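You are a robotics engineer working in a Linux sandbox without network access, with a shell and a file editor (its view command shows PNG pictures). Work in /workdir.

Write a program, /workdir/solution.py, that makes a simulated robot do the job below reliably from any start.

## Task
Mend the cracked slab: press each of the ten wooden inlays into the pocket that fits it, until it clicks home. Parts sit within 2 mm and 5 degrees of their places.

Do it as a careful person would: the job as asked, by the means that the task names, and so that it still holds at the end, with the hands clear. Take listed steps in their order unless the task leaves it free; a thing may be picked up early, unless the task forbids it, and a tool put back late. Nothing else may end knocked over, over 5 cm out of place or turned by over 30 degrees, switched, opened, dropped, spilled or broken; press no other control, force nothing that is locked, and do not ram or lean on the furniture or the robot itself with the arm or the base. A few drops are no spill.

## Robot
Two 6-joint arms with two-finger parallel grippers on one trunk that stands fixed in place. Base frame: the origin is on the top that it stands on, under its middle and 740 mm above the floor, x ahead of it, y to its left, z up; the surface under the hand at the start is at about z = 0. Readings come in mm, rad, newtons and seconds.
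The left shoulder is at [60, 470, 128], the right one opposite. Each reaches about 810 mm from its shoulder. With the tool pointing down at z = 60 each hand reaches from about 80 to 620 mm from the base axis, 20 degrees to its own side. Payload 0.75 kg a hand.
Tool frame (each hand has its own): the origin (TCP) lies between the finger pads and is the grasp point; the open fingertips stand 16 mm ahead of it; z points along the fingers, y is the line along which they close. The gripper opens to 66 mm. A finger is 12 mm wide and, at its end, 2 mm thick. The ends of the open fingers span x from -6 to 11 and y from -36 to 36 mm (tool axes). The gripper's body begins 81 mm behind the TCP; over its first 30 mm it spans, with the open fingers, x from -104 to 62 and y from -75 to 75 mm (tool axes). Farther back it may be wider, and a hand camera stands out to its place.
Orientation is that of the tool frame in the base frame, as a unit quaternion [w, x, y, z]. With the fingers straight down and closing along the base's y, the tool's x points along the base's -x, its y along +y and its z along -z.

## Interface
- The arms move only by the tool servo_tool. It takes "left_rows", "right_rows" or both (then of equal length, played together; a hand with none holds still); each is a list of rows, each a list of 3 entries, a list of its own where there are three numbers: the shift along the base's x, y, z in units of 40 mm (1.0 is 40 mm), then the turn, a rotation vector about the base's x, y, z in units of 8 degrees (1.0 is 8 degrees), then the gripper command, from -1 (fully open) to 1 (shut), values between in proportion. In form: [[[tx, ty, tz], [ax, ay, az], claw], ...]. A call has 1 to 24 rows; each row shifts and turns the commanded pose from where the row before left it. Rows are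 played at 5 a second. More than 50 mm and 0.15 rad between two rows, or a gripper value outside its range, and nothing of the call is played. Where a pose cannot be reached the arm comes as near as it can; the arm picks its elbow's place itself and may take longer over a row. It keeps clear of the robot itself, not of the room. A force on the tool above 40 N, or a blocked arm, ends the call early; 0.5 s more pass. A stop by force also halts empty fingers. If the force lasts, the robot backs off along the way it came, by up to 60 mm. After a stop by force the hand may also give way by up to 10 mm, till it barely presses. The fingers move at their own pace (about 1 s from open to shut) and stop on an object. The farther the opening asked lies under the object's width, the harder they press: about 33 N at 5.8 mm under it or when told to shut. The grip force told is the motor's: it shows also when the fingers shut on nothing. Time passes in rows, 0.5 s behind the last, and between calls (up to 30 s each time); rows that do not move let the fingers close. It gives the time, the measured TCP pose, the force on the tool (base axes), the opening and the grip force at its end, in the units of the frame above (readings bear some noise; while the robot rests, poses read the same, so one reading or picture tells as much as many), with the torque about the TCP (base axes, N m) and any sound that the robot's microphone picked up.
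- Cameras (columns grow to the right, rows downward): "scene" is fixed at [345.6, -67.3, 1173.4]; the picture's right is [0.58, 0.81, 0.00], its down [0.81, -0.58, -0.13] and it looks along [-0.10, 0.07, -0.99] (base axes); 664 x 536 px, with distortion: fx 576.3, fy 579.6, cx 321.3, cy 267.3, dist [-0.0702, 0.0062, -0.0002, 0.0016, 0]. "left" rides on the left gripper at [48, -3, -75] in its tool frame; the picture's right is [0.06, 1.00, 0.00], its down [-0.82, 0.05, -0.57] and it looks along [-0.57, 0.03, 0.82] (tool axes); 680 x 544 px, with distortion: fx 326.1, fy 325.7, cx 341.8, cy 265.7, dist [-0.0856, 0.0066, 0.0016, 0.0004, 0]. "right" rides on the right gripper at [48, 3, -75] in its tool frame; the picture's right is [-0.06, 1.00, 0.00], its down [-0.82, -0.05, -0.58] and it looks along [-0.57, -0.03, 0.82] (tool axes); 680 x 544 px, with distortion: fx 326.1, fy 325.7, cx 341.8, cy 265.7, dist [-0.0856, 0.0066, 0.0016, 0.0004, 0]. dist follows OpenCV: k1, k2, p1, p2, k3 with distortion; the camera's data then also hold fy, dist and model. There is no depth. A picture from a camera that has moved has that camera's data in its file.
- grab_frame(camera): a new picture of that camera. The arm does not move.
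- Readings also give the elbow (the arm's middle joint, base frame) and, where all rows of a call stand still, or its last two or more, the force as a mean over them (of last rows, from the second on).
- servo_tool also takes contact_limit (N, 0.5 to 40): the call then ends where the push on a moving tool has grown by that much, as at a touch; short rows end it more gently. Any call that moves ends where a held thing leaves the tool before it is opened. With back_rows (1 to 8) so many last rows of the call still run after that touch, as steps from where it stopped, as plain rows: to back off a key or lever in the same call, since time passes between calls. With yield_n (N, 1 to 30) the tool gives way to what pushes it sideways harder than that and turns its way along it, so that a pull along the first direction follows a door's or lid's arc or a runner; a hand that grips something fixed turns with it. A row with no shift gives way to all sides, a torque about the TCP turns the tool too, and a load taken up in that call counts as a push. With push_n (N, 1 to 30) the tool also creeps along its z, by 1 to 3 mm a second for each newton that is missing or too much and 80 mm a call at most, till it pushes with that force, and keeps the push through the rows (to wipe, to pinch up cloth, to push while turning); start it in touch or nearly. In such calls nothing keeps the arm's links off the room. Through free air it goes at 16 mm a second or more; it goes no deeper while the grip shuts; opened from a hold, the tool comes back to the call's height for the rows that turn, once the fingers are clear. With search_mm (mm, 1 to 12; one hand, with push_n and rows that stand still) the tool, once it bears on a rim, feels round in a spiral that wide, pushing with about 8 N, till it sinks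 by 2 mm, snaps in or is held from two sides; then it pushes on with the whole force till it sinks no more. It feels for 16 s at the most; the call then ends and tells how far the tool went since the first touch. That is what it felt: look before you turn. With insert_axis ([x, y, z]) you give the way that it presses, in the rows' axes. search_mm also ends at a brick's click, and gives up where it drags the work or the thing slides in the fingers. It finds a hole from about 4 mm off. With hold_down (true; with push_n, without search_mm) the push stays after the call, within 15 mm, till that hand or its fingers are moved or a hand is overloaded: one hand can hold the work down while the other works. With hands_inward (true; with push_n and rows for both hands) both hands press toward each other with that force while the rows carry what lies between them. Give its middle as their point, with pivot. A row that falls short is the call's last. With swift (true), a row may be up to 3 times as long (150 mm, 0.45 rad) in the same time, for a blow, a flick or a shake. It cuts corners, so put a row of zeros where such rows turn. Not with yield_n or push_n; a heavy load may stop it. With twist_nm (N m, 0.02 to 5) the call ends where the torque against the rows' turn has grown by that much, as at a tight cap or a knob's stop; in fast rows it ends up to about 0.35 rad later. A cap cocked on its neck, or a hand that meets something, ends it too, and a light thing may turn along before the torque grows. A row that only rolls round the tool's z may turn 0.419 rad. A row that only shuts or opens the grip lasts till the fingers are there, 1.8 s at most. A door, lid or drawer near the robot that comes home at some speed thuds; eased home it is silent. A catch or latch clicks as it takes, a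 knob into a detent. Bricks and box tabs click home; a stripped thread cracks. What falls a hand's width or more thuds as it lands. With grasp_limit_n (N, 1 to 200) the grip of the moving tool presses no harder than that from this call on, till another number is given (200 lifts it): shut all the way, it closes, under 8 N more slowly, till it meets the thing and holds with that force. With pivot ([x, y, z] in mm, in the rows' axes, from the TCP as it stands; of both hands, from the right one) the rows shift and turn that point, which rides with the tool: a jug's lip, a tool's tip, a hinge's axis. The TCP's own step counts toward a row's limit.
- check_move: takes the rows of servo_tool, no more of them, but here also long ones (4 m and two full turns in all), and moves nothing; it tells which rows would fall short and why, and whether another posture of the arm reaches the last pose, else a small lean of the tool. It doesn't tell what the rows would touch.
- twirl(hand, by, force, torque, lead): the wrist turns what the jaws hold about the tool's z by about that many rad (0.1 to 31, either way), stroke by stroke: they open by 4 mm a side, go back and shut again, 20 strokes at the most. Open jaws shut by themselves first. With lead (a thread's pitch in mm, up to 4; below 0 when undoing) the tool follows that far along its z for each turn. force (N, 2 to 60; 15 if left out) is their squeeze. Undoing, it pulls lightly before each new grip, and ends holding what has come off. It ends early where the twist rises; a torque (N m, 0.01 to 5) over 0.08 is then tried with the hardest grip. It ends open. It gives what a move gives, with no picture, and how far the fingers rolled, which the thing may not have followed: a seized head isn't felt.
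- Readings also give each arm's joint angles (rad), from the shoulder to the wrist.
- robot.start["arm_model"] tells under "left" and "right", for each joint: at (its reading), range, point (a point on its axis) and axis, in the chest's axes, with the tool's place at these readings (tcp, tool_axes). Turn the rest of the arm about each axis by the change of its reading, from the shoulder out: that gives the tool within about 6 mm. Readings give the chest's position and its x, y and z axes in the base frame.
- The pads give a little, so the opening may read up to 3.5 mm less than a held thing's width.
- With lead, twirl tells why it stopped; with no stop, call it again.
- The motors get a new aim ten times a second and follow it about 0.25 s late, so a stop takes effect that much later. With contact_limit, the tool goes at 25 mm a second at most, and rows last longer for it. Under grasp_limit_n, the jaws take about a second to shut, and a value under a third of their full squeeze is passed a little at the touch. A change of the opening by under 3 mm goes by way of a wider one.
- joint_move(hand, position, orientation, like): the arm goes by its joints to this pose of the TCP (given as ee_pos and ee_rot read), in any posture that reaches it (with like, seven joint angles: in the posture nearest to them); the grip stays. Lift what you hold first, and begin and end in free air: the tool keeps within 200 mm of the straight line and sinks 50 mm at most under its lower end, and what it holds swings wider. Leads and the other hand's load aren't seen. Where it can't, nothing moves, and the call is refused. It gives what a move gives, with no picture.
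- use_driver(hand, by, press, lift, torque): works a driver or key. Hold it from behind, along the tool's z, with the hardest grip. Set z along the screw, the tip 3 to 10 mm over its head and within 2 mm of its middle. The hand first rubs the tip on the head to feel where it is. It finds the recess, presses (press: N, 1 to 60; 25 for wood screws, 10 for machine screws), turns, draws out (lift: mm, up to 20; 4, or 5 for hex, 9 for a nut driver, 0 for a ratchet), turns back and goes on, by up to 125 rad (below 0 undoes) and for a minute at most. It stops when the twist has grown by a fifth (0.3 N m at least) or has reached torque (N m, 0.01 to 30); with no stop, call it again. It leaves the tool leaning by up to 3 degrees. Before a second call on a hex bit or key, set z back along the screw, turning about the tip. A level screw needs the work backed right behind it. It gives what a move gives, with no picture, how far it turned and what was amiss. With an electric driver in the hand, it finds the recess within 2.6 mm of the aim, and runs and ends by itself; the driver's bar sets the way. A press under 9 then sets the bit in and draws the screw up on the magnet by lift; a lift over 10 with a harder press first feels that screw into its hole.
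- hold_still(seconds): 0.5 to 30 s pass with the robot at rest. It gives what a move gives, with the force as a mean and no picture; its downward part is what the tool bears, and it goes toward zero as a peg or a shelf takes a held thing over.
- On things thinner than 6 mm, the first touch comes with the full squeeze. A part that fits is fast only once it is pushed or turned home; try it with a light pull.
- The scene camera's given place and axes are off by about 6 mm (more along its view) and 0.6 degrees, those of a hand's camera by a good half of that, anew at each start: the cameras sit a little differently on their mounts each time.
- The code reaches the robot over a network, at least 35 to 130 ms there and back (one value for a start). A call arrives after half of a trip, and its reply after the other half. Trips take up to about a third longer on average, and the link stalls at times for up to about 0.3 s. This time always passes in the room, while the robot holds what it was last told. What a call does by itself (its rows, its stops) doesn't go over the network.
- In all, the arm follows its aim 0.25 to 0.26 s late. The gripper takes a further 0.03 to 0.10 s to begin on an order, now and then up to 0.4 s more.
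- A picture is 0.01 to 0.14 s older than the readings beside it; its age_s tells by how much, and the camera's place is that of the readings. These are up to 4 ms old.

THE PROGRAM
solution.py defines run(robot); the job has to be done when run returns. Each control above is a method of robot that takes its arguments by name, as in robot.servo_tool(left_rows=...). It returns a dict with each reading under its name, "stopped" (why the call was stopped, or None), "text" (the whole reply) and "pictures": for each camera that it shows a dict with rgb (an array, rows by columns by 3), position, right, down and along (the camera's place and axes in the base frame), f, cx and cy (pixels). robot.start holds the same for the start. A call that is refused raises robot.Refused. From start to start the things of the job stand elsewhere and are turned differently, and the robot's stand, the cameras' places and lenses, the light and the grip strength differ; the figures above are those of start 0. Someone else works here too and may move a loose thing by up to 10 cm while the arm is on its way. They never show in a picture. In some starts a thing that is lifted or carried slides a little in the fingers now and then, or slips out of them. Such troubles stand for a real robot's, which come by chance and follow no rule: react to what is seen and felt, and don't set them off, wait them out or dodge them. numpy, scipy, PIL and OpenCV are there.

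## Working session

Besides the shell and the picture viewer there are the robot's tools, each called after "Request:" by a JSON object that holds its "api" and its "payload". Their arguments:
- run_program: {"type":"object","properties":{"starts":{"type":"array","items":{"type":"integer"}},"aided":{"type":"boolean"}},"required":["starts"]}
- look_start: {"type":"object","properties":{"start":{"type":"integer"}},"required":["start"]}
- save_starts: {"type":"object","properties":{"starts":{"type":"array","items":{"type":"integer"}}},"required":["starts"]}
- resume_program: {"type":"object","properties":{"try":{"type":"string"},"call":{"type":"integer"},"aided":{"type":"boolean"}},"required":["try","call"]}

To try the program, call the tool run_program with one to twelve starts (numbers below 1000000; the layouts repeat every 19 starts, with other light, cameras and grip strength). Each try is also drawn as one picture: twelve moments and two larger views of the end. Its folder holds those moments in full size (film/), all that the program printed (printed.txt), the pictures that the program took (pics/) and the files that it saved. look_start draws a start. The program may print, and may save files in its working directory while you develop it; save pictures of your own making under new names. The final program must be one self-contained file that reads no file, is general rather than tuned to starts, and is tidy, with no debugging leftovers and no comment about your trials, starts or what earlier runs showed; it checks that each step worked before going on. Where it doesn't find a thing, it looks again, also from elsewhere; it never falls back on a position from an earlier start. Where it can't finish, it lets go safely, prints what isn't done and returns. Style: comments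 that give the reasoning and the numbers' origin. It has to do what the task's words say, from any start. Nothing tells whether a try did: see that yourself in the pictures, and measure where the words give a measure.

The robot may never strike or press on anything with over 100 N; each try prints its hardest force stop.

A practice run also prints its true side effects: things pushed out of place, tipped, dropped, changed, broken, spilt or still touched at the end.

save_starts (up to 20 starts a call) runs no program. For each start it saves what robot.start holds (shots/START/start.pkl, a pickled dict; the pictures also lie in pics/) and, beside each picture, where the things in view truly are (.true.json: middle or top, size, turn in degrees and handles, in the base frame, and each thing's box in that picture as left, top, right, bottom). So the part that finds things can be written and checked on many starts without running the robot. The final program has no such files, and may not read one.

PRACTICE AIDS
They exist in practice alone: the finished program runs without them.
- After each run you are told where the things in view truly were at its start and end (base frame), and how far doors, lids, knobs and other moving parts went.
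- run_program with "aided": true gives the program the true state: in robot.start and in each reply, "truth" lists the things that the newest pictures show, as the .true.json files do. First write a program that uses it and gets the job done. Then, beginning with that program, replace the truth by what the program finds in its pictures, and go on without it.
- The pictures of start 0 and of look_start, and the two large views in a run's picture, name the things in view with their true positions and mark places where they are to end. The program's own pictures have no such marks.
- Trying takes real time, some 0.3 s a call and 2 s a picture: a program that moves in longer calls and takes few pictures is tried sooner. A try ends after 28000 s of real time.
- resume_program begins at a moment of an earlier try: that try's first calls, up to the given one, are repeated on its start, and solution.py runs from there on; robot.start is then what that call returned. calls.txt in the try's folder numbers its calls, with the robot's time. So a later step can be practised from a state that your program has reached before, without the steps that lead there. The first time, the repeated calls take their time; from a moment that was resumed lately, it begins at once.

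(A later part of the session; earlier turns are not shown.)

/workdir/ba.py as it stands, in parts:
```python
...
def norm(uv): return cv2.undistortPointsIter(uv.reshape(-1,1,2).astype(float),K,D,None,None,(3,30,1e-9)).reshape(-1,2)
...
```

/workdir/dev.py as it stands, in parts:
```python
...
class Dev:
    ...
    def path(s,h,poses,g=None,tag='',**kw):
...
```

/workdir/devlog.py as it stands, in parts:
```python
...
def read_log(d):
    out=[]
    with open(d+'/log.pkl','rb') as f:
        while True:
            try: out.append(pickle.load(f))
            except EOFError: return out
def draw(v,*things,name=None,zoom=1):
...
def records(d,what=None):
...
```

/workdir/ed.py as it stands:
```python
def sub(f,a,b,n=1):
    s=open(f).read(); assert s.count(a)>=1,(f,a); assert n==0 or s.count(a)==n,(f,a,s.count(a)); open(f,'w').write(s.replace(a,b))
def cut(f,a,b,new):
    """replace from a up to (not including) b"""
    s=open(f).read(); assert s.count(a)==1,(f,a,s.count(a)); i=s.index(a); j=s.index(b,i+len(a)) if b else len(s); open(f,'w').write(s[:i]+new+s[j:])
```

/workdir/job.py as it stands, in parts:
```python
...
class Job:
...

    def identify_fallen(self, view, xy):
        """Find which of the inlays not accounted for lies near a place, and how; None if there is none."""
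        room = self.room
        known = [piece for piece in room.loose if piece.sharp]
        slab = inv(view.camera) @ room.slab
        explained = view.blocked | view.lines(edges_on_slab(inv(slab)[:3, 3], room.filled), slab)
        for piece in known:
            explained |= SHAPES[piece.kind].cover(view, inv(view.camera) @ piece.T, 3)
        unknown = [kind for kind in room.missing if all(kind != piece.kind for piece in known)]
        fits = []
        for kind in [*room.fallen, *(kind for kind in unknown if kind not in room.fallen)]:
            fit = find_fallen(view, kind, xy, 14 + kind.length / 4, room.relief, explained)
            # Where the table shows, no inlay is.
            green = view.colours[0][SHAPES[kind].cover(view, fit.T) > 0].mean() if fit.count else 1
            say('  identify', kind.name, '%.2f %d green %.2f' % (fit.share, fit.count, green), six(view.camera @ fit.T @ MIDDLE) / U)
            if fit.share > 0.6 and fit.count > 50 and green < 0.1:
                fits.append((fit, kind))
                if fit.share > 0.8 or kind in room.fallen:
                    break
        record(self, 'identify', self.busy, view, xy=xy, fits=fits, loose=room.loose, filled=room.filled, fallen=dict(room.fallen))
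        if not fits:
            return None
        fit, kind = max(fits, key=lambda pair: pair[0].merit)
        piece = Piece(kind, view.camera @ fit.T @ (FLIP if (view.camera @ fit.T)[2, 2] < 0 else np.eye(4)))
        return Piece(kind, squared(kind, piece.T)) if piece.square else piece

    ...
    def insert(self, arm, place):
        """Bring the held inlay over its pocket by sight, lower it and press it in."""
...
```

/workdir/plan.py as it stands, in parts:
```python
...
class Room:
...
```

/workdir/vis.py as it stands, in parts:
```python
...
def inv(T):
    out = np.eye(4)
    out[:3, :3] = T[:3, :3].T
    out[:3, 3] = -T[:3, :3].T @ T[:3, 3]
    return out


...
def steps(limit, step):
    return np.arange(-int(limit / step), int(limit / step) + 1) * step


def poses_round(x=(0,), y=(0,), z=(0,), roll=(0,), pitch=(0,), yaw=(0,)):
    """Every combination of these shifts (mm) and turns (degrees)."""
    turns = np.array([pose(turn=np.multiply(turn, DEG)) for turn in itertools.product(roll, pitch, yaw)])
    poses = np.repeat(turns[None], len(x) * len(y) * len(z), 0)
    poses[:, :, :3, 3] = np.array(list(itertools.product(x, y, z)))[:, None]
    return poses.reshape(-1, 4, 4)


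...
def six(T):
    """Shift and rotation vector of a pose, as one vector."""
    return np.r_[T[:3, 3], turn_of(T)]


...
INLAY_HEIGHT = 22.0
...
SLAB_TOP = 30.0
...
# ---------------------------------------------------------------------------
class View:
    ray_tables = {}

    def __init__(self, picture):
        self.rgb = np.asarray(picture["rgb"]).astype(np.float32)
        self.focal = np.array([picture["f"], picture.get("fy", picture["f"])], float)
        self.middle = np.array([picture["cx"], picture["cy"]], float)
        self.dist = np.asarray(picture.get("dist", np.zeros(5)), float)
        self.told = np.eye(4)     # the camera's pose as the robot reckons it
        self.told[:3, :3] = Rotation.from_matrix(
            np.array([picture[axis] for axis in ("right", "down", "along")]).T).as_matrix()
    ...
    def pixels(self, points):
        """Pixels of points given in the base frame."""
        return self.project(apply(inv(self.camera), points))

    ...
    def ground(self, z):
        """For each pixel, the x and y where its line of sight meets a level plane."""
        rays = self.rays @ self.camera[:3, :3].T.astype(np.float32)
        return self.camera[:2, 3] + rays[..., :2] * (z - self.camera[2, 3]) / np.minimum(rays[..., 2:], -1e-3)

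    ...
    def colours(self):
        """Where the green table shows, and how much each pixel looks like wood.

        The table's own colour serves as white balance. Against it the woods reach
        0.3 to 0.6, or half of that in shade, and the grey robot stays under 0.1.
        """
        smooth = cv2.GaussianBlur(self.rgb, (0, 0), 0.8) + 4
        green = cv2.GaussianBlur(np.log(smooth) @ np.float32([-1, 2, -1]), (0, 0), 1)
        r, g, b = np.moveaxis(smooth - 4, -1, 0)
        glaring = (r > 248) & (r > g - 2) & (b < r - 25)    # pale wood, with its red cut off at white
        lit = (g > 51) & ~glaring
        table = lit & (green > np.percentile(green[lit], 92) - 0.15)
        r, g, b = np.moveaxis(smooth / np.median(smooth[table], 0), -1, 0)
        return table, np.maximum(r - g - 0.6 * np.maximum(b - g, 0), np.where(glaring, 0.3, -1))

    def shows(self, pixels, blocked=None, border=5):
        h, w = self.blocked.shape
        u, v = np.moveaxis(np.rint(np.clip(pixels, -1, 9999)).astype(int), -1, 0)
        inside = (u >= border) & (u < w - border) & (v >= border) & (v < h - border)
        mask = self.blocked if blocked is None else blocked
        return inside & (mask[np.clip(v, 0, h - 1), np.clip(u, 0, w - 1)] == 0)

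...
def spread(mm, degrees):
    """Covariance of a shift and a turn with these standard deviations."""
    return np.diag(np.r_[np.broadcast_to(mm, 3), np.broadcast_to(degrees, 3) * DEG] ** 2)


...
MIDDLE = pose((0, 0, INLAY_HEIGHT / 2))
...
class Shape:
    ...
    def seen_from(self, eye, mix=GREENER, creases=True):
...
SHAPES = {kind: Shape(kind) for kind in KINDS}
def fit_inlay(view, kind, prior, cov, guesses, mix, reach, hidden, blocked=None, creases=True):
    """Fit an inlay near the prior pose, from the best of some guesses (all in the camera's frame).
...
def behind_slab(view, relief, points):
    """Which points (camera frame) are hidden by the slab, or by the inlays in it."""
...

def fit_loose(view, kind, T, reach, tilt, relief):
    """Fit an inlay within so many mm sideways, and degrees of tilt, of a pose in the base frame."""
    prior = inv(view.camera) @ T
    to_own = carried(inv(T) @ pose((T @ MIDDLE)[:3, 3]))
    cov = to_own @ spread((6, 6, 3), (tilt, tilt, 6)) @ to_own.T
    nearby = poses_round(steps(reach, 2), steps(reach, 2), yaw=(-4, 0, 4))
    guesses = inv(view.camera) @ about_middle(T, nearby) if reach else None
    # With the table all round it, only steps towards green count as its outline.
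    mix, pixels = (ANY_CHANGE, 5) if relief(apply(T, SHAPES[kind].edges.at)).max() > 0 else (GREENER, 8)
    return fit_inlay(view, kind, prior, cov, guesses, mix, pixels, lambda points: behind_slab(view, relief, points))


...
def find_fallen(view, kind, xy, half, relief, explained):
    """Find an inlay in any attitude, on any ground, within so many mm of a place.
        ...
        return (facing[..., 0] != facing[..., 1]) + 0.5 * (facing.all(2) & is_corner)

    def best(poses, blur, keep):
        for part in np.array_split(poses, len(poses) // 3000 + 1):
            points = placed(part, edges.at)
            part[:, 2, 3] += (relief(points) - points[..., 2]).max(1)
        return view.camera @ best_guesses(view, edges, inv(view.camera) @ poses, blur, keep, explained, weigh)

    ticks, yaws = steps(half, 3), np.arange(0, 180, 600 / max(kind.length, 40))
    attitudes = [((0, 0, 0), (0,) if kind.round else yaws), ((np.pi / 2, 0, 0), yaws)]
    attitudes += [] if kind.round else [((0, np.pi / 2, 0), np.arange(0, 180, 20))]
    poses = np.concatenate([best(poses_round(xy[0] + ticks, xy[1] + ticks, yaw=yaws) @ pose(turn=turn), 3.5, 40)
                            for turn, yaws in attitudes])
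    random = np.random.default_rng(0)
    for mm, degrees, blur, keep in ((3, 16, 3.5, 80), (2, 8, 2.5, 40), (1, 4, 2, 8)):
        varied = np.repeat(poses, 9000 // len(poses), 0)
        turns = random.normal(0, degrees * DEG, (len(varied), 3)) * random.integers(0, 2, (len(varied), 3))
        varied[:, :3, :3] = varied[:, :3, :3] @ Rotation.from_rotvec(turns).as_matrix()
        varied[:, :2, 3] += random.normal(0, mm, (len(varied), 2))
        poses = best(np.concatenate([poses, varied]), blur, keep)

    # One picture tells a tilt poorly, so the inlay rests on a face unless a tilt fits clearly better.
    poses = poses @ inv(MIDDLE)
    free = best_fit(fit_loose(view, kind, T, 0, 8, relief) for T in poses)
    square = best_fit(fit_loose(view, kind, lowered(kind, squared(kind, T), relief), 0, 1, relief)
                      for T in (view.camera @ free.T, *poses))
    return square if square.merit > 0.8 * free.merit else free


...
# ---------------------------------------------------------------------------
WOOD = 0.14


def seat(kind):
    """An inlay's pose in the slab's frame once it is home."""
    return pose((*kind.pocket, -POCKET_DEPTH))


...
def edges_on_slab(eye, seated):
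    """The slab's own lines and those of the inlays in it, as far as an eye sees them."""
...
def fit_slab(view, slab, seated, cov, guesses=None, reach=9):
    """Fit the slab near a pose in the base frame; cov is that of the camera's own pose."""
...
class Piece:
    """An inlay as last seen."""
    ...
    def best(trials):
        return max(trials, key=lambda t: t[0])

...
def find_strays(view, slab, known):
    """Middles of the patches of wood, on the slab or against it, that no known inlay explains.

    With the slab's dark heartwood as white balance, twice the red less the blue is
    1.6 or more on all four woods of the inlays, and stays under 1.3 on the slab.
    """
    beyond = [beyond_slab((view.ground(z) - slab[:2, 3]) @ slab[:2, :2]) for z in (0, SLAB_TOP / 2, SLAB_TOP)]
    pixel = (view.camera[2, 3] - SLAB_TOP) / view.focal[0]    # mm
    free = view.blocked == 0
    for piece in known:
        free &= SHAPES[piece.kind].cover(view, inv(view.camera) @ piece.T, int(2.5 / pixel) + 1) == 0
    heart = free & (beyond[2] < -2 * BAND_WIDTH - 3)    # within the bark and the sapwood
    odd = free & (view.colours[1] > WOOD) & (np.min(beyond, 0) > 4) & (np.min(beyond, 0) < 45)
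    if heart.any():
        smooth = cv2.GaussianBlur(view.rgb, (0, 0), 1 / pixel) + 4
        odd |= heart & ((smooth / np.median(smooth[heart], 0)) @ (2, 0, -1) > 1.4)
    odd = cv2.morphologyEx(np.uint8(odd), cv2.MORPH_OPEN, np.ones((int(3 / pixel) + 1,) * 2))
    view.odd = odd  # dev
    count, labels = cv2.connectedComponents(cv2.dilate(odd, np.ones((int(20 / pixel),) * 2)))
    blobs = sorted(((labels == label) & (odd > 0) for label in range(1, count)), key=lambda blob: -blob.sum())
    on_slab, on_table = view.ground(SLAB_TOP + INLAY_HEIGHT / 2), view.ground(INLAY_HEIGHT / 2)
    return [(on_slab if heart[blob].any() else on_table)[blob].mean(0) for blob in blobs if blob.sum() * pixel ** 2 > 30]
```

View /workdir/v/a.png

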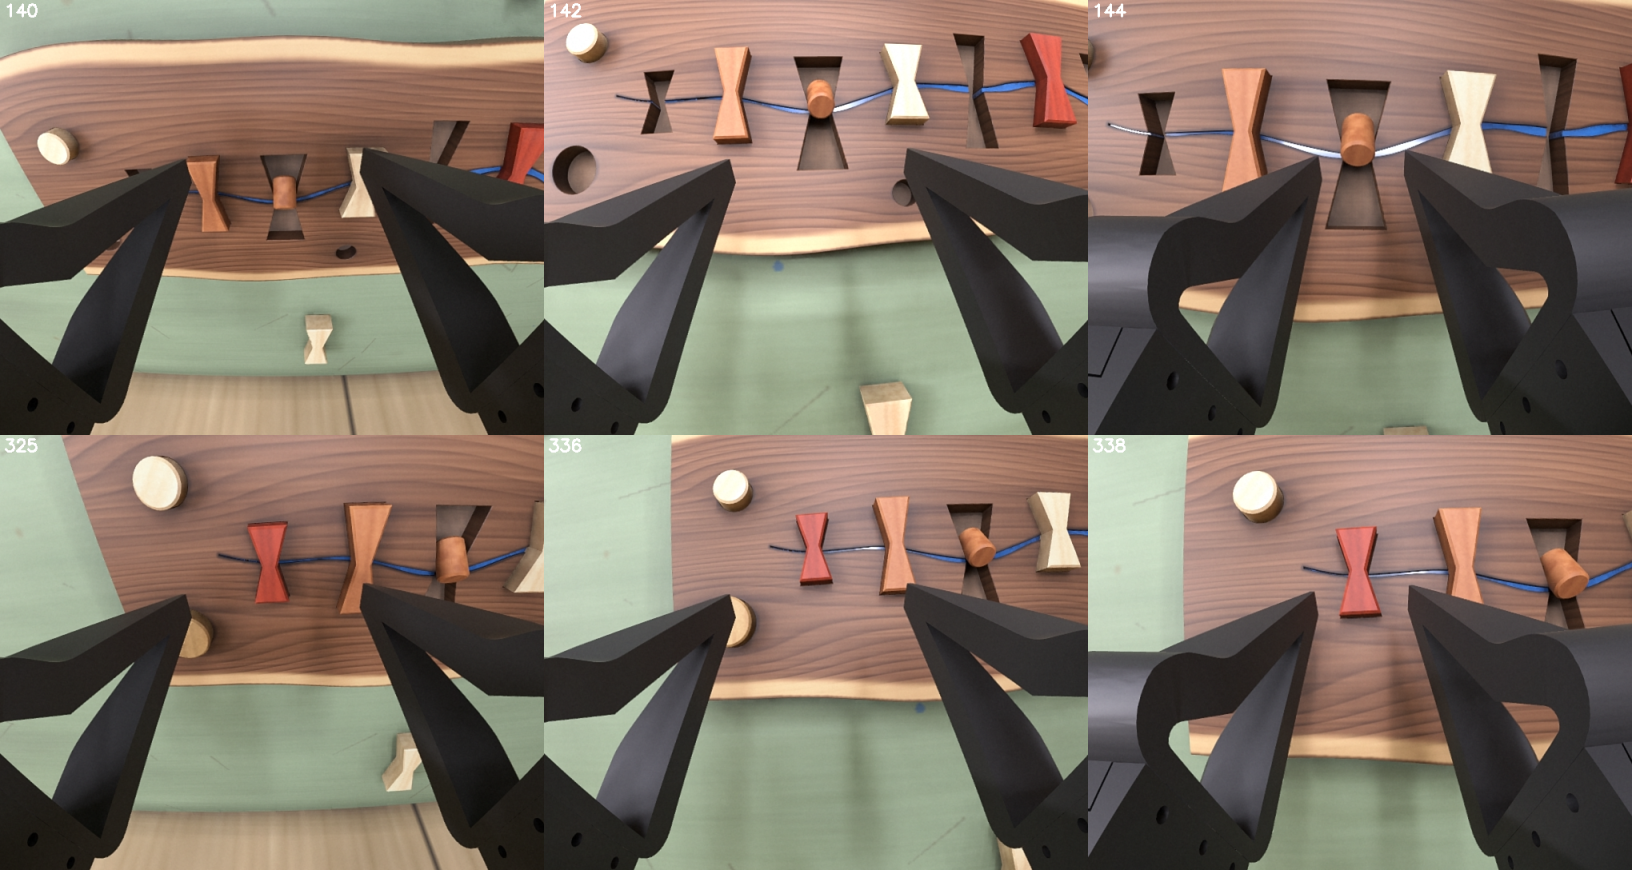

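```bash
cd /workdir; mkdir -p bak2; cp vis.py arm.py plan.py job.py bak2/; cat ed.py; cat ti.py; cat tp.py; cat ts.py
```

```text
def sub(f,a,b,n=1):
    s=open(f).read(); assert s.count(a)>=1,(f,a); assert n==0 or s.count(a)==n,(f,a,s.count(a)); open(f,'w').write(s.replace(a,b))
def cut(f,a,b,new):
    """replace from a up to (not including) b"""
    s=open(f).read(); assert s.count(a)==1,(f,a,s.count(a)); i=s.index(a); j=s.index(b,i+len(a)) if b else len(s); open(f,'w').write(s[:i]+new+s[j:])
"""identify records: ti.py run [calls to draw]"""
from devlog import *
from job import *
import sys
d='runs/'+sys.argv[1]; want=list(map(int,sys.argv[2:]))
L={n:r for n,name,kw,r in read_log(d)}
ims=[]
for r in records(d,['identify']):
    v,n=r['view'],r['n']
    near=min((t for t in L[n].get('truth',[]) if 'inlay' in t['name']),key=lambda t:np.linalg.norm(np.array(t['centre'][:2])-r['xy'][:2]),default=None)
    fit,k=max(r['fits'],key=lambda p:p[0].share*p[0].count)
    print(n,near and (near['size'],near['centre'],near['yaw'],near['tilt']),'|',k.name,'%.2f %d'%(fit.share,fit.count),six(v.camera@fit.T@MIDDLE)/U)
    if n in want:
        fit,k=[p for p in r['fits'] if p[1].name=='round 16'][0] if any(p[1].name=='round 16' for p in r['fits']) else (fit,k)
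        S=FLIP if inv(fit.T)[2,3]<11 else np.eye(4)
        im=draw(v,(fit.T@S,SHAPES[k].seen_from(inv(fit.T@S)[:3,3])),zoom=5); c=(v.project(apply(fit.T,MIDDLE[:3,3]))*5).astype(int)
        im=np.pad(im,((240,240),(240,240),(0,0))); ims.append(im[c[1]:c[1]+480,c[0]:c[0]+480])
if ims:
    while len(ims)%3: ims.append(ims[0]*0)
    cv2.imwrite('v/a.png',np.vstack([np.hstack(ims[i:i+3]) for i in range(0,len(ims),3)]))
"""planner alone, with the true places"""
from lay import *
from plan import *
import time,sys
np.set_printoptions(precision=0,suppress=True,linewidth=200)
class R: pass
KN={k.name:k for k in KINDS}
for s in map(int,sys.argv[1:]) if sys.argv[1:] else range(19):
  r=R(); r.start=pickle.load(open(f'shots/{s}/start.pkl','rb')); arms=[Arm(r,h) for h in('left','right')]
  room=Room(arms); T=truth(s); sl=T.pop('slab')['centre']; room.slab=pose((*sl[:2],30)); room.borders=np.array([[-100,sl[1]-650],[sl[0]+377,sl[1]+650]])
  room.loose=[Piece(KN[n],pose((*t['centre'][:2],0),(0,0,(t['yaw']-90)*DEG))) for n,t in T.items()]
  out=[]; t0=time.time(); worst=99
  def mv(a,goal):
      global worst
      try: k=plan_way(room,a,goal)
      except Trouble: out.append('NOWAY'); k=np.array([a.joints_for(goal)])
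      tools=np.array([a.chain.forward(q)[0] for q in k]); worst=min(worst,room.fixed_clearance(placed(tools,BODY)).min())
      a.q=k[-1]; a.read=tools[-1]
  while room.loose and len(out)<25:
    G=[g for g in (plan_grasp(room,a,p) for p in room.loose for a in arms) if g]
    if not any(g.cost<9 for g in G): G+=[g for g in (plan_pinch(room,a,p) for p in room.loose for a in arms) if g]
    if not G: out.append('STUCK %s'%[(p.kind.name,p.middle) for p in room.loose]); break
    g=min(G,key=lambda g:g.cost); a=g.arm; k=g.piece.kind; tool=g.piece.T@g.tool
    mv(a,a.within_reach(backed(tool,70))); mv(a,tool); room.loose.remove(g.piece); a.held=Piece(k,g.held)
    lean=np.degrees(np.arcsin(g.held[0,2])); pl,c=plan_seating(room,a,k,g.held); odd=np.degrees(np.linalg.norm(turn_of(inv(g.tool)@inv(g.held)@inv(g.held)@g.held))) 
    txt='%s%s%s:%.0f'%(a.side[0].upper(),k.name[0],k.name[-2:],g.cost)+('/l%.0f'%lean if abs(lean)>1 else '')+('/o%.0f'%g.opening if g.opening>k.waist+21 and not k.round else '')
    txt+=("" if g.at_waist else "ODD")+("/roll%.0f"%np.degrees(np.arcsin(g.tool[2,1])) if abs(g.tool[2,1])>.05 else "")
    if g.at_waist and c<relay_cost(room,k) and abs(lean)<21 and apply(inv(g.held),finger_points(0)[:8])[:,2].min()>11.5: room.seated.append(k); mv(a,shifted(room.slab@pl@inv(g.held),(0,0,25)))
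    else:
        pl=plan_set_down(room,a,k,g.held)
        if pl is None: out.append(txt+' NOSPOT'); break
        room.loose.append(Piece(k,pl)); txt+='>(%d,%d)'%tuple(pl[:2,3]); mv(a,pl@inv(g.held))
    a.held=None; out.append(txt)
  print(s,len(out),'%.0fs'%(time.time()-t0),'gap%.0f'%worst,' '.join(out))
"""scene + mount perception at saved starts"""
from lay import *
from plan import *
import sys
np.set_printoptions(precision=1,suppress=True,linewidth=200)
for s in map(int,sys.argv[1:]):
    d=pickle.load(open(f'shots/{s}/start.pkl','rb')); v=View(d['pictures']['scene'])
    fit=locate_slab(v,[]); slab=level(v.told@fit.T,SLAB_TOP); v.camera=slab@inv(fit.T)
    borders=np.percentile(v.ground(0)[v.colours[0]],(0.3,99.7),axis=0)
    P=find_pieces(v,slab,borders,KINDS); T=truth(s); sl=T.pop('slab')
    vis={name(t) for t in json.load(open(f'/workdir/shots/{s}/pics/000_scene.true.json'))['things']}-{'slab'}
    to=pose((*sl['centre'][:2],30),(0,0,(sl['yaw']+90)*DEG))@inv(slab); txt=[]
    for p in P:
        m=apply(to,p.middle); n=min(T,key=lambda n:np.linalg.norm(m[:2]-T[n]['centre'][:2])); e=np.linalg.norm(m[:2]-T[n]['centre'][:2])
        if e>25: txt.append('FALSE %s %s'%(p.kind.name,m))
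        else:
            vis.discard(n)
            if n!=p.kind.name or e>6: txt.append('%s as %s %.0f'%(n,p.kind.name,e))
    ms=[]
    for h in('left','right'):
        w=View(d['pictures'][h]); nom=inv(pose_from(d[h+'_ee_pos'],d[h+'_ee_rot']))@w.told; ms.append(find_mount(w,nom,66).share)
    print(s,s%19,'%.2f'%fit.share,np.round(sl['centre'][:2]),sl['yaw'],'mount %.2f %.2f'%tuple(ms),'bright',np.median(v.rgb[v.colours[0]],0),txt,'missed',vis or '')
```

```bash
cd /workdir; cat > /tmp/p1.py <<'EOF'
import sys; sys.path.insert(0,'/workdir')
from ed import *
sub('vis.py','''        return table, np.maximum(r - g - 0.6 * np.maximum(b - g, 0), np.where(glaring, 0.3, -1))
''','''        wood = np.maximum(r - g - 0.6 * np.maximum(b - g, 0), np.where(glaring, 0.3, -1))
        return table & (wood < WOOD), wood    # yellow wood has as much green in it as the table
''')
sub('vis.py','''WOOD = 0.14


def seat''','''def seat''')
sub('vis.py','''class View:
    ray_tables = {}
''','''WOOD = 0.14    # the least that counts as wood; see View.colours


class View:
    ray_tables = {}
''')
sub('vis.py','def fit_loose(view, kind, T, reach, tilt, relief):','def fit_loose(view, kind, T, reach, tilt, relief, blocked=None):')
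sub('vis.py','''    return fit_inlay(view, kind, prior, cov, guesses, mix, pixels, lambda points: behind_slab(view, relief, points))''',
'''    return fit_inlay(view, kind, prior, cov, guesses, mix, pixels,
                     lambda points: behind_slab(view, relief, points), blocked)''')
sub('vis.py','''fit_loose(view, kind, T, 0, 8, relief) for''','''fit_loose(view, kind, T, 0, 8, relief, explained) for''')
sub('vis.py','''relief), 0, 1, relief)
''','''relief), 0, 1, relief, explained)
''')
EOF
python /tmp/p1.py
cat > ti2.py <<'EOF'
"""re-run identify_fallen on records: ti2.py run..."""
from devlog import *
import devlog, job as J
from job import *
import sys
J.record=lambda *a,**k:None
class A: pass
for run in sys.argv[1:]:
  d='runs/'+run
  L={n:r for n,name,kw,r in read_log(d)}
  for r in records(d,['identify']):
    v,n=r['view'],r['n']
    near=min((t for t in L[n].get('truth',[]) if 'inlay' in t['name']),key=lambda t:np.linalg.norm(np.array(t['centre'][:2])-r['xy'][:2]),default=None)
    print(run,n,'xy',r['xy'][:2],near and (near['size'],near['centre'],near['yaw'],near['tilt']),'| was',[(k.name,'%.2f %d'%(f.share,f.count)) for f,k in r['fits']])
    j=Job.__new__(Job); j.arms=[]; j.parked=[]; j.room=room=Room([]); room.slab=r['slab']; room.loose=r['loose']; room.seated=r['filled']; room.fallen=r['fallen']; room.borders=r['borders']
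    p=j.identify_fallen(v,r['xy']); print('   =>',p and (p.kind.name,p.middle,p.square))
EOF
time python ti2.py 023_start115 023_start120 2>&1 | cut -c1-200 & python ti2.py 023_start114 023_start117 > /tmp/o2 2>&1; wait; cut -c1-200 /tmp/o2
```

```text
023_start115 47 xy [281.2 150.8] ([30.0, 72.0, 22.0], [288.0, 137.0, 41.0], -179.0, 0) | was []
  identify butterfly 72 0.98 186 green 0.00 [274.5 150.3  41.   -1.3  -1.4  91.9]
   => ('butterfly 72', array([274.5, 150.3,  41. ]), np.True_)
023_start115 55 xy [301.7 155.2] ([30.0, 72.0, 22.0], [288.0, 137.0, 41.0], -179.0, 0) | was [('butterfly 72', '0.96 241')]
  identify butterfly 72 0.91 161 green 0.00 [276.3 150.8  41.7   0.5  -0.1  92. ]
   => ('butterfly 72', array([276.3, 150.8,  41.7]), np.True_)
023_start115 72 xy [281.8 165.8] ([30.0, 72.0, 22.0], [289.0, 153.0, 42.0], -140.0, 84) | was []
  identify butterfly 72 0.95 177 green 0.00 [274.4 165.8  43.8  61.9  65.5  89.5]
   => ('butterfly 72', array([274.4, 165.8,  43.8]), np.False_)
023_start115 72 xy [249.9  49.8] ([30.0, 72.0, 22.0], [289.0, 153.0, 42.0], -140.0, 84) | was [('butterfly 72', '0.71 192')]
  identify butterfly 72 0.74 191 green 0.07 [218.   72.3  44.8  61.7  61.7  73. ]
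   => ('butterfly 72', array([218. ,  72.3,  44.8]), np.False_)
023_start120 140 xy [ 329.8 -116.4] ([16.0, 16.0, 22.0], [322.0, -128.0, 30.0], 164.0, 50) | was [('round 16', '0.91 134')]
  identify round 16 0.94 83 green 0.00 [ 334.2 -115.8   35.8   38.6   32.    81. ]
   => ('round 16', array([ 334.2, -115.8,   35.8]), np.False_)
023_start120 252 xy [222.2 -33.9] ([19.0, 40.0, 22.0], [208.0, -51.0, 10.0], -106.0, 90) | was [('butterfly 40', '0.99 160')]
  identify butterfly 40 0.99 160 green 0.00 [221.9 -36.8  10.7 -90.3  -2.6   6.1]
   => ('butterfly 40', array([221.9, -36.8,  10.7]), np.True_)
023_start114 88 xy [393.1 -85.4] ([30.0, 30.0, 22.0], [380.0, -93.0, 41.0], -18.0, 0) | was []
  identify round 30 0.97 116 green 0.00 [391.  -85.1  41.2  -0.   -1.4  10.7]
   => ('round 30', array([391. , -85.1,  41.2]), np.True_)
023_start114 102 xy [393.5 -78.9] ([30.0, 30.0, 22.0], [380.0, -93.0, 41.0], -18.0, 0) | was []
  identify round 30 0.97 114 green 0.00 [392.7 -84.8  40.3   0.4  -0.9 -11. ]
   => ('round 30', array([392.7, -84.8,  40.3]), np.True_)
023_start114 104 xy [188.4  41.9] ([24.0, 48.0, 22.0], [163.0, 23.0, 11.0], 138.0, 0) | was []
  identify round 30 0.59 33 green 0.17 [183.2  39.3  16.9  48.8 102.7 111. ]
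  identify butterfly 72 0.62 140 green 0.99 [229.7  78.2  46.9  70.3  74.9  72.4]
  identify butterfly 48 0.70 73 green 0.20 [187.8  36.1  24.4  -9.6  85.   68.2]
  identify butterfly 80 0.64 156 green 1.00 [229.6  82.8  40.1  61.   80.1  62.3]
   => None
023_start114 115 xy [ 507.2 -165.8] ([16.0, 16.0, 22.0], [523.0, -78.0, 11.0], -71.0, 0) | was []
  identify round 30 0.75 69 green 0.01 [ 479.9 -146.3   11.9   -1.5    0.     1. ]
   => ('round 30', array([ 479.9, -146.3,   11.9]), np.True_)
023_start114 136 xy [389.9 -89.8] ([30.0, 30.0, 22.0], [380.0, -93.0, 41.0], -18.0, 0) | was [('round 30', '0.93 86')]
  identify round 30 0.93 86 green 0.00 [390.7 -85.2  40.5   0.8   0.7 -32.8]
   => ('round 30', array([390.7, -85.2,  40.5]), np.True_)
023_start114 220 xy [309.9  42.1] ([27.0, 64.0, 22.0], [299.0, 37.0, 41.0], 109.0, 0) | was [('butterfly 64', '0.88 217')]
  identify butterfly 64 0.88 186 green 0.00 [311.7  44.6  39.8  -1.2  -1.3  18.8]
   => ('butterfly 64', array([311.7,  44.6,  39.8]), np.True_)
023_start114 302 xy [154.7 279.6] ([30.0, 72.0, 22.0], [135.0, 273.0, 15.0], 159.0, 90) | was []
  identify butterfly 72 0.99 270 green 0.03 [147.1 280.8  15.9  19.4 115.9 118.5]
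   => ('butterfly 72', array([147.1, 280.8,  15.9]), np.True_)
023_start114 302 xy [186.2 265.8] ([30.0, 72.0, 22.0], [135.0, 273.0, 15.0], 159.0, 90) | was []
  identify butterfly 72 0.99 270 green 0.03 [147.1 280.8  15.9  19.4 115.9 118.5]
   => ('butterfly 72', array([147.1, 280.8,  15.9]), np.True_)
023_start114 318 xy [185.8 268.1] ([30.0, 72.0, 22.0], [135.0, 273.0, 15.0], 159.0, 90) | was []
  identify butterfly 72 0.93 251 green 0.03 [147.8 281.1  15.   18.8 114.2 118.7]
   => ('butterfly 72', array([147.8, 281.1,  15. ]), np.True_)
023_start114 321 xy [139.8 281.2] ([30.0, 72.0, 22.0], [135.0, 273.0, 15.0], 159.0, 90) | was []
  identify butterfly 72 0.94 225 green 0.03 [146.7 279.9  15.2  19.  118.  116.1]
   => ('butterfly 72', array([146.7, 279.9,  15.2]), np.True_)
023_start114 321 xy [179.4 268.1] ([30.0, 72.0, 22.0], [135.0, 273.0, 15.0], 159.0, 90) | was []
  identify butterfly 72 0.94 225 green 0.03 [146.7 279.9  15.2  19.  118.  116.1]
   => ('butterfly 72', array([146.7, 279.9,  15.2]), np.True_)
023_start114 382 xy [147.4 280.1] ([30.0, 72.0, 22.0], [135.0, 273.0, 15.0], 159.0, 90) | was []
  identify butterfly 72 0.19 39 green 0.95 [105.1 245.6  30.1   6.   59.   93.5]
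   => None
023_start114 390 xy [147.7 280.6] ([30.0, 72.0, 22.0], [135.0, 273.0, 15.0], 159.0, 90) | was [('butterfly 72', '0.99 202')]
  identify butterfly 72 0.99 202 green 0.01 [147.1 280.9  15.9  20.1 116.7 117.8]
   => ('butterfly 72', array([147.1, 280.9,  15.9]), np.True_)
023_start114 512 xy [281.4 104.9] ([19.0, 40.0, 22.0], [266.0, 97.0, 41.0], -56.0, 0) | was [('butterfly 40', '0.95 159')]
  identify butterfly 40 0.97 139 green 0.00 [277.7 104.8  40.7  -0.7  -1.1  33.8]
   => ('butterfly 40', array([277.7, 104.8,  40.7]), np.True_)
023_start117 90 xy [313.4 -84.4] ([27.0, 64.0, 22.0], [312.0, -87.0, 41.0], 103.0, 0) | was [('butterfly 64', '0.97 229')]
  identify butterfly 64 0.96 198 green 0.00 [312.2 -83.4  39.8  -0.4  -1.   12.3]
   => ('butterfly 64', array([312.2, -83.4,  39.8]), np.True_)
023_start117 231 xy [388.5 -26.2] ([20.0, 56.0, 22.0], [397.0, -40.0, 40.0], -154.0, 90) | was [('butterfly 56', '0.98 203')]
  identify butterfly 56 0.99 176 green 0.00 [397.1 -37.9  39.7  54.8  89.7  88.5]
   => ('butterfly 56', array([397.1, -37.9,  39.7]), np.True_)
023_start117 330 xy [ 536.6 -259.3] ([16.0, 16.0, 22.0], [540.0, -259.0, 8.0], 101.0, 90) | was []
  identify round 16 0.53 74 green 0.30 [ 543.5 -261.4    8.9   88.1   13.4   -1. ]
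   => None
023_start117 382 xy [ 535.6 -259.3] ([16.0, 16.0, 22.0], [540.0, -259.0, 8.0], 101.0, 90) | was [('round 16', '1.00 146')]
  identify round 16 1.00 146 green 0.00 [ 536.6 -258.8    8.8   71.1   73.5   82.9]
   => ('round 16', array([ 536.6, -258.8,    8.8]), np.True_)
real	0m14.052s
user	0m12.536s
sys	0m1.121s
```

```bash
cd /workdir; cat > /tmp/t.py <<'EOF'
import sys; sys.path.insert(0,'/workdir')
from devlog import *
from job import *
ims=[]
for run,want in (('023_start115',72),('023_start114',115),('023_start117',330)):
  for r in records('runs/'+run,['identify']):
    if r['n']!=want: continue
    v=r['view']; slab=inv(v.camera)@r['slab']
    e=edges_on_slab(inv(slab)[:3,3],r['filled'])
    things=[(slab,e)]
    for fit,k in r['fits']:
        S=FLIP if inv(fit.T)[2,3]<11 else np.eye(4)
        things.append((fit.T@S,SHAPES[k].seen_from(inv(fit.T@S)[:3,3])))
    im=draw(v,*things); cv2.circle(im,tuple(v.pixels(np.r_[r['xy'][:2],20]).astype(int).tolist()),6,(255,255,255),1)
    print(find_strays(v,r['slab'],r['loose']+[Piece(k,r['slab']@seat(k)) for k in r['filled']])); im[v.odd>0]=im[v.odd>0]//2+np.uint8([120,0,120]); ims.append(im)
    f=fit_slab(v,r['slab'],r['filled'],spread(3,1)); print(f.share,f.count,gap(r['slab']@inv(f.T),v.camera)/U)
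cv2.imwrite('v/a.png',np.vstack([np.hstack(ims[:2]),np.hstack(ims[2:4])]))
EOF
python /tmp/t.py
```

```text
[array([281.8, 165.8]), array([249.9,  49.8])]
0.7609022556390977 506 [-0.3  0.5 -0.1 -0.1  0.  -0.1]
[array([281.8, 165.8]), array([249.9,  49.8])]
0.7609022556390977 506 [-0.3  0.5 -0.1 -0.1  0.  -0.1]
[array([ 507.2, -165.8])]
0.9075194468452895 1050 [ 0.8  2.   0.3 -0.3  0.2 -0. ]
[]
0.0 0 [ 0.  0. -0. -0. -0. -0.]
```

View /workdir/v/a.png

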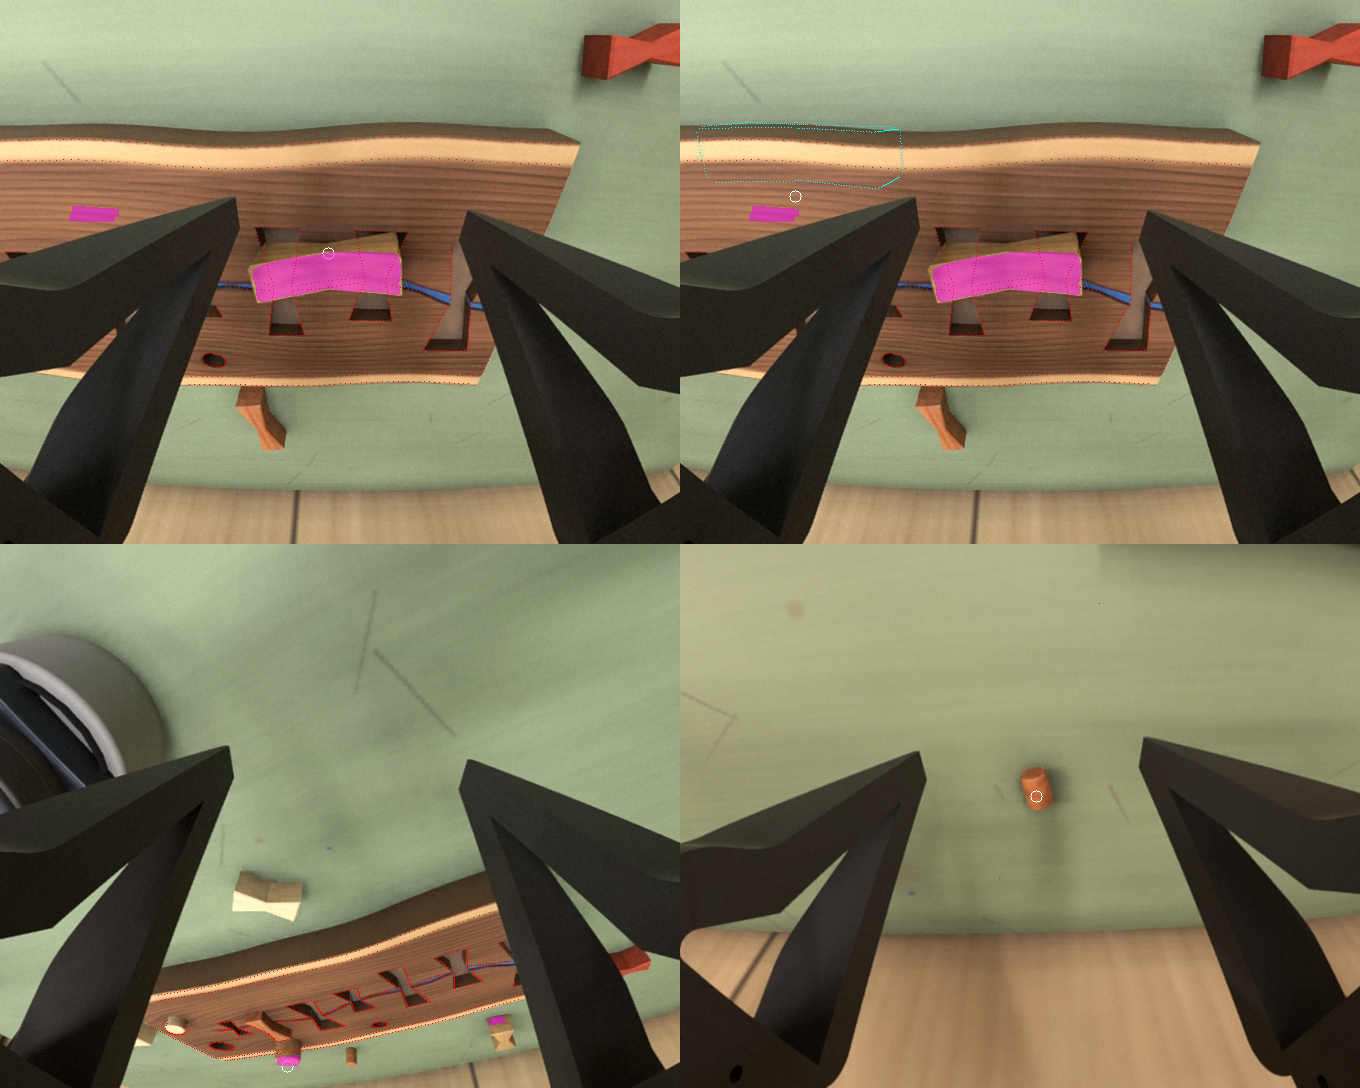

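```bash
cd /workdir; cat > /tmp/p2.py <<'EOF'
import sys; sys.path.insert(0,'/workdir')
from ed import *
cut('vis.py','''    ticks, yaws = steps(half, 3), np''','''    random = np.random.default_rng(0)''','''    # Upright, on its side or on its end, and turned in steps that move its ends by 5 mm.
    ticks, yaws = steps(half, 3), np.arange(0, 180, 600 / max(kind.length, 40))
    attitudes = [(0, 0, yaw) for yaw in yaws[:1 if kind.round else None]] + [(90, 0, yaw) for yaw in yaws]
    attitudes += [] if kind.round else [(0, 90, yaw) for yaw in range(0, 180, 20)]
    resting = np.array([best(poses_round(xy[0] + ticks, xy[1] + ticks, yaw=(yaw,))
                             @ poses_round(roll=(roll,), pitch=(pitch,)), 3.5, 4) for roll, pitch, yaw in attitudes])
    poses = resting.reshape(-1, 4, 4)
''')
sub('vis.py','''    def best(poses, blur, keep):
        for part in np.array_split(poses, len(poses) // 3000 + 1):''','''    def best(poses, blur, keep):
        for part in np.array_split(poses, len(poses) // 3000 + 1):''')
sub('vis.py','''                      for T in (view.camera @ free.T, *poses))''','''                      for T in (view.camera @ free.T, *poses, *resting[:, 0] @ inv(MIDDLE)))''')
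cut('vis.py','''    on_slab, on_table = view.ground(SLAB_TOP + INLAY''',None,'''    blobs = [blob for blob in blobs if blob.sum() * pixel ** 2 > 30]
    heights = [SLAB_TOP * heart[blob].any() + INLAY_HEIGHT / 2 for blob in blobs]
    return [np.r_[view.ground(z)[blob].mean(0), z] for blob, z in zip(blobs, heights)]
''')
sub('job.py','''    def identify_fallen(self, view, xy):
        """Find which of the inlays not accounted for lies near a place, and how; None if there is none."""''','''    def identify_fallen(self, view, spot):
        """Find which of the inlays not accounted for shows at a spot, and how it lies; None if none does."""''')
cut('job.py','''            fit = find_fallen(view, kind, xy''','''                fits.append((fit, kind))''','''            fit = find_fallen(view, kind, spot[:2], 14 + kind.length / 4, room.relief, explained)
            cover = SHAPES[kind].cover(view, fit.T)
            say('  identify', kind.name, '%.2f %d green %.2f' % (fit.share, fit.count, view.colours[0][cover > 0].mean()), six(view.camera @ fit.T @ MIDDLE) / U)
            # The slab's grain offers edges too, so it must cover the spot, and none of the green table.
            if (fit.share > 0.6 and fit.count > 50 and view.colours[0][cover > 0].mean() < 0.1
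                    and not view.shows(view.pixels(spot + poses_round((-2, 2), (-2, 2))[:, :3, 3]), cover).all()):
''')
sub('job.py',"view, xy=xy, fits","view, xy=spot, fits")
EOF
python /tmp/p2.py; sed -i "s/p=j.identify_fallen(v,r\['xy'\])/xy=r['xy']; xy=xy if len(xy)==3 else min(find_strays(v,room.slab,room.inlays),key=lambda s:np.linalg.norm(s[:2]-xy),default=np.r_[xy,11]); t0=time.time(); p=j.identify_fallen(v,xy); print('   %.1fs'%(time.time()-t0),end='')/" ti2.py
(python ti2.py 023_start115 023_start120 023_start117 2>&1 | cut -c1-200) > /tmp/o1 & python ti2.py 023_start114  > /tmp/o2 2>&1; wait; cat /tmp/o1 /tmp/o2 | cut -c1-200 | grep -v "^  identify" | sed 's/| was.*//' | paste - - | cut -c1-220
```

```text
023_start115 47 xy [281.2 150.8] ([30.0, 72.0, 22.0], [288.0, 137.0, 41.0], -179.0, 0) 	   4.7s   => ('butterfly 72', array([274.5, 150.3,  41. ]), np.True_)
023_start115 55 xy [301.7 155.2] ([30.0, 72.0, 22.0], [288.0, 137.0, 41.0], -179.0, 0) 	   4.2s   => ('butterfly 72', array([276.3, 150.8,  41.7]), np.True_)
023_start115 72 xy [281.8 165.8] ([30.0, 72.0, 22.0], [289.0, 153.0, 42.0], -140.0, 84) 	   4.6s   => ('butterfly 72', array([274.4, 165.8,  43.8]), np.False_)
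023_start115 72 xy [249.9  49.8] ([30.0, 72.0, 22.0], [289.0, 153.0, 42.0], -140.0, 84) 	   23.9s   => ('round 22', array([236.2,  58.2,  51.1]), np.True_)
023_start120 140 xy [ 329.8 -116.4] ([16.0, 16.0, 22.0], [322.0, -128.0, 30.0], 164.0, 50) 	   16.6s   => ('butterfly 72', array([ 310.6, -113.2,   62.6]), np.False_)
023_start120 252 xy [222.2 -33.9] ([19.0, 40.0, 22.0], [208.0, -51.0, 10.0], -106.0, 90) 	   3.0s   => ('butterfly 40', array([222.1, -36.8,  10.1]), np.True_)
023_start117 90 xy [313.4 -84.4] ([27.0, 64.0, 22.0], [312.0, -87.0, 41.0], 103.0, 0) 	   4.2s   => ('butterfly 64', array([312.2, -83.4,  39.9]), np.True_)
023_start117 231 xy [388.5 -26.2] ([20.0, 56.0, 22.0], [397.0, -40.0, 40.0], -154.0, 90) 	   3.2s   => ('butterfly 56', array([397.1, -37.9,  39.7]), np.True_)
023_start117 330 xy [ 536.6 -259.3] ([16.0, 16.0, 22.0], [540.0, -259.0, 8.0], 101.0, 90) 	   2.4s   => ('round 16', array([ 538.9, -259.2,    6.9]), np.True_)
023_start117 382 xy [ 535.6 -259.3] ([16.0, 16.0, 22.0], [540.0, -259.0, 8.0], 101.0, 90) 	   1.9s   => ('round 16', array([ 536.6, -258.8,    8.8]), np.True_)
023_start114 88 xy [393.1 -85.4] ([30.0, 30.0, 22.0], [380.0, -93.0, 41.0], -18.0, 0) 	   1.7s   => ('round 30', array([391.1, -85.1,  41.1]), np.True_)
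023_start114 102 xy [393.5 -78.9] ([30.0, 30.0, 22.0], [380.0, -93.0, 41.0], -18.0, 0) 	   1.7s   => ('round 30', array([392.6, -84.8,  40.3]), np.True_)
023_start114 104 xy [188.4  41.9] ([24.0, 48.0, 22.0], [163.0, 23.0, 11.0], 138.0, 0) 	   10.6s   => ('butterfly 48', array([174.3,  31.6,  12.2]), np.True_)
023_start114 115 xy [ 507.2 -165.8] ([16.0, 16.0, 22.0], [523.0, -78.0, 11.0], -71.0, 0) 	   1.9s   => ('round 30', array([ 479.7, -146.1,   11.6]), np.False_)
023_start114 136 xy [389.9 -89.8] ([30.0, 30.0, 22.0], [380.0, -93.0, 41.0], -18.0, 0) 	   2.0s   => ('round 30', array([390.7, -85.2,  40.2]), np.True_)
023_start114 220 xy [309.9  42.1] ([27.0, 64.0, 22.0], [299.0, 37.0, 41.0], 109.0, 0) 	   4.1s   => ('butterfly 64', array([311.7,  44.6,  39.8]), np.True_)
023_start114 302 xy [154.7 279.6] ([30.0, 72.0, 22.0], [135.0, 273.0, 15.0], 159.0, 90) 	   5.7s   => ('butterfly 72', array([147.1, 280.8,  15.9]), np.True_)
023_start114 302 xy [186.2 265.8] ([30.0, 72.0, 22.0], [135.0, 273.0, 15.0], 159.0, 90) 	   5.6s   => ('butterfly 72', array([147.1, 280.8,  15.9]), np.True_)
023_start114 318 xy [185.8 268.1] ([30.0, 72.0, 22.0], [135.0, 273.0, 15.0], 159.0, 90) 	   4.9s   => ('butterfly 72', array([147.8, 281.1,  15.1]), np.True_)
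023_start114 321 xy [139.8 281.2] ([30.0, 72.0, 22.0], [135.0, 273.0, 15.0], 159.0, 90) 	   5.7s   => ('butterfly 72', array([146.7, 279.9,  15.2]), np.True_)
023_start114 321 xy [179.4 268.1] ([30.0, 72.0, 22.0], [135.0, 273.0, 15.0], 159.0, 90) 	   5.6s   => ('butterfly 72', array([146.7, 279.9,  15.2]), np.True_)
023_start114 382 xy [147.4 280.1] ([30.0, 72.0, 22.0], [135.0, 273.0, 15.0], 159.0, 90) 	   3.8s   => None
023_start114 390 xy [147.7 280.6] ([30.0, 72.0, 22.0], [135.0, 273.0, 15.0], 159.0, 90) 	   5.5s   => ('butterfly 72', array([147.1, 280.9,  15.9]), np.True_)
023_start114 512 xy [281.4 104.9] ([19.0, 40.0, 22.0], [266.0, 97.0, 41.0], -56.0, 0) 	   2.7s   => ('butterfly 40', array([277.7, 104.8,  40.7]), np.True_)
```

```bash
cd /workdir; grep -A8 "023_start120 140" /tmp/o1;  grep -A8 "115 72 xy .249" /tmp/o1; grep -A3 "114 382" /tmp/o2; sed -i "s/(('023_start115',72),('023_start114',115),('023_start117',330))/(('023_start120',140),('023_start114',382),('023_start114',104),('023_start114',390))/" /tmp/t.py; python /tmp/t.py
```

```text
023_start120 140 xy [ 329.8 -116.4] ([16.0, 16.0, 22.0], [322.0, -128.0, 30.0], 164.0, 50) | was [('round 16', '0.91 134')]
  identify round 16 0.76 96 green 0.00 [ 333.3 -101.9   38.1   90.3   -3.6   -3.6]
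  identify butterfly 72 0.67 164 green 0.00 [ 310.6 -113.2   62.6   59.4   72.9   36.1]
  identify butterfly 88 0.65 166 green 0.00 [ 289.6 -101.    65.6   70.2   62.    64. ]
  identify round 30 0.66 77 green 0.00 [ 317.2 -143.4   42.6   72.    59.4   59.9]
   16.6s   => ('butterfly 72', array([ 310.6, -113.2,   62.6]), np.False_)
023_start120 252 xy [222.2 -33.9] ([19.0, 40.0, 22.0], [208.0, -51.0, 10.0], -106.0, 90) | was [('butterfly 40', '0.99 160')]
  identify butterfly 40 1.00 161 green 0.00 [ 222.1  -36.8   10.1    6.2 -125.2 -123.9]
   3.0s   => ('butterfly 40', array([222.1, -36.8,  10.1]), np.True_)
023_start115 72 xy [249.9  49.8] ([30.0, 72.0, 22.0], [289.0, 153.0, 42.0], -140.0, 84) | was [('butterfly 72', '0.71 192')]
  identify butterfly 72 0.74 190 green 0.06 [218.1  71.8  44.4  61.8  61.7  72.9]
  identify butterfly 40 0.57 87 green 0.00 [243.6  50.2  40.   62.2  78.7  78.5]
  identify butterfly 56 0.82 158 green 0.06 [217.8  73.3  47.4  56.3  56.3  72.7]
  identify butterfly 48 0.91 114 green 0.05 [219.5  42.4  36.4  46.5  66.1  59.8]
  identify butterfly 88 0.82 239 green 0.06 [218.9  85.7  43.6  63.   60.5  73.4]
  identify round 22 0.62 83 green 0.00 [236.2  58.2  51.1  84.3  37.9  37.8]
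   23.9s   => ('round 22', array([236.2,  58.2,  51.1]), np.True_)
023_start120 140 xy [ 329.8 -116.4] ([16.0, 16.0, 22.0], [322.0, -128.0, 30.0], 164.0, 50) | was [('round 16', '0.91 134')]
023_start114 382 xy [147.4 280.1] ([30.0, 72.0, 22.0], [135.0, 273.0, 15.0], 159.0, 90) | was []
  identify butterfly 72 0.25 31 green 0.75 [113.8 276.1  37.1   3.7 113.1  -6.7]
   3.8s   => None
023_start114 390 xy [147.7 280.6] ([30.0, 72.0, 22.0], [135.0, 273.0, 15.0], 159.0, 90) | was [('butterfly 72', '0.99 202')]
[array([ 329.8, -116.4,   41. ])]
0.9346733668341709 558 [-0.4 -0.3 -0.4  0.1 -0.1  0. ]
[]
0.0 0 [ 0. -0.  0. -0.  0.  0.]
[array([188.4,  41.9,  11. ])]
0.9075520833333334 697 [ 0.2  0.2 -0.   0.  -0.  -0.1]
[array([183.4, 266.1,  11. ])]
0.84375 297 [-1.   0.3  0.5 -0.1 -0.1  0.4]
```

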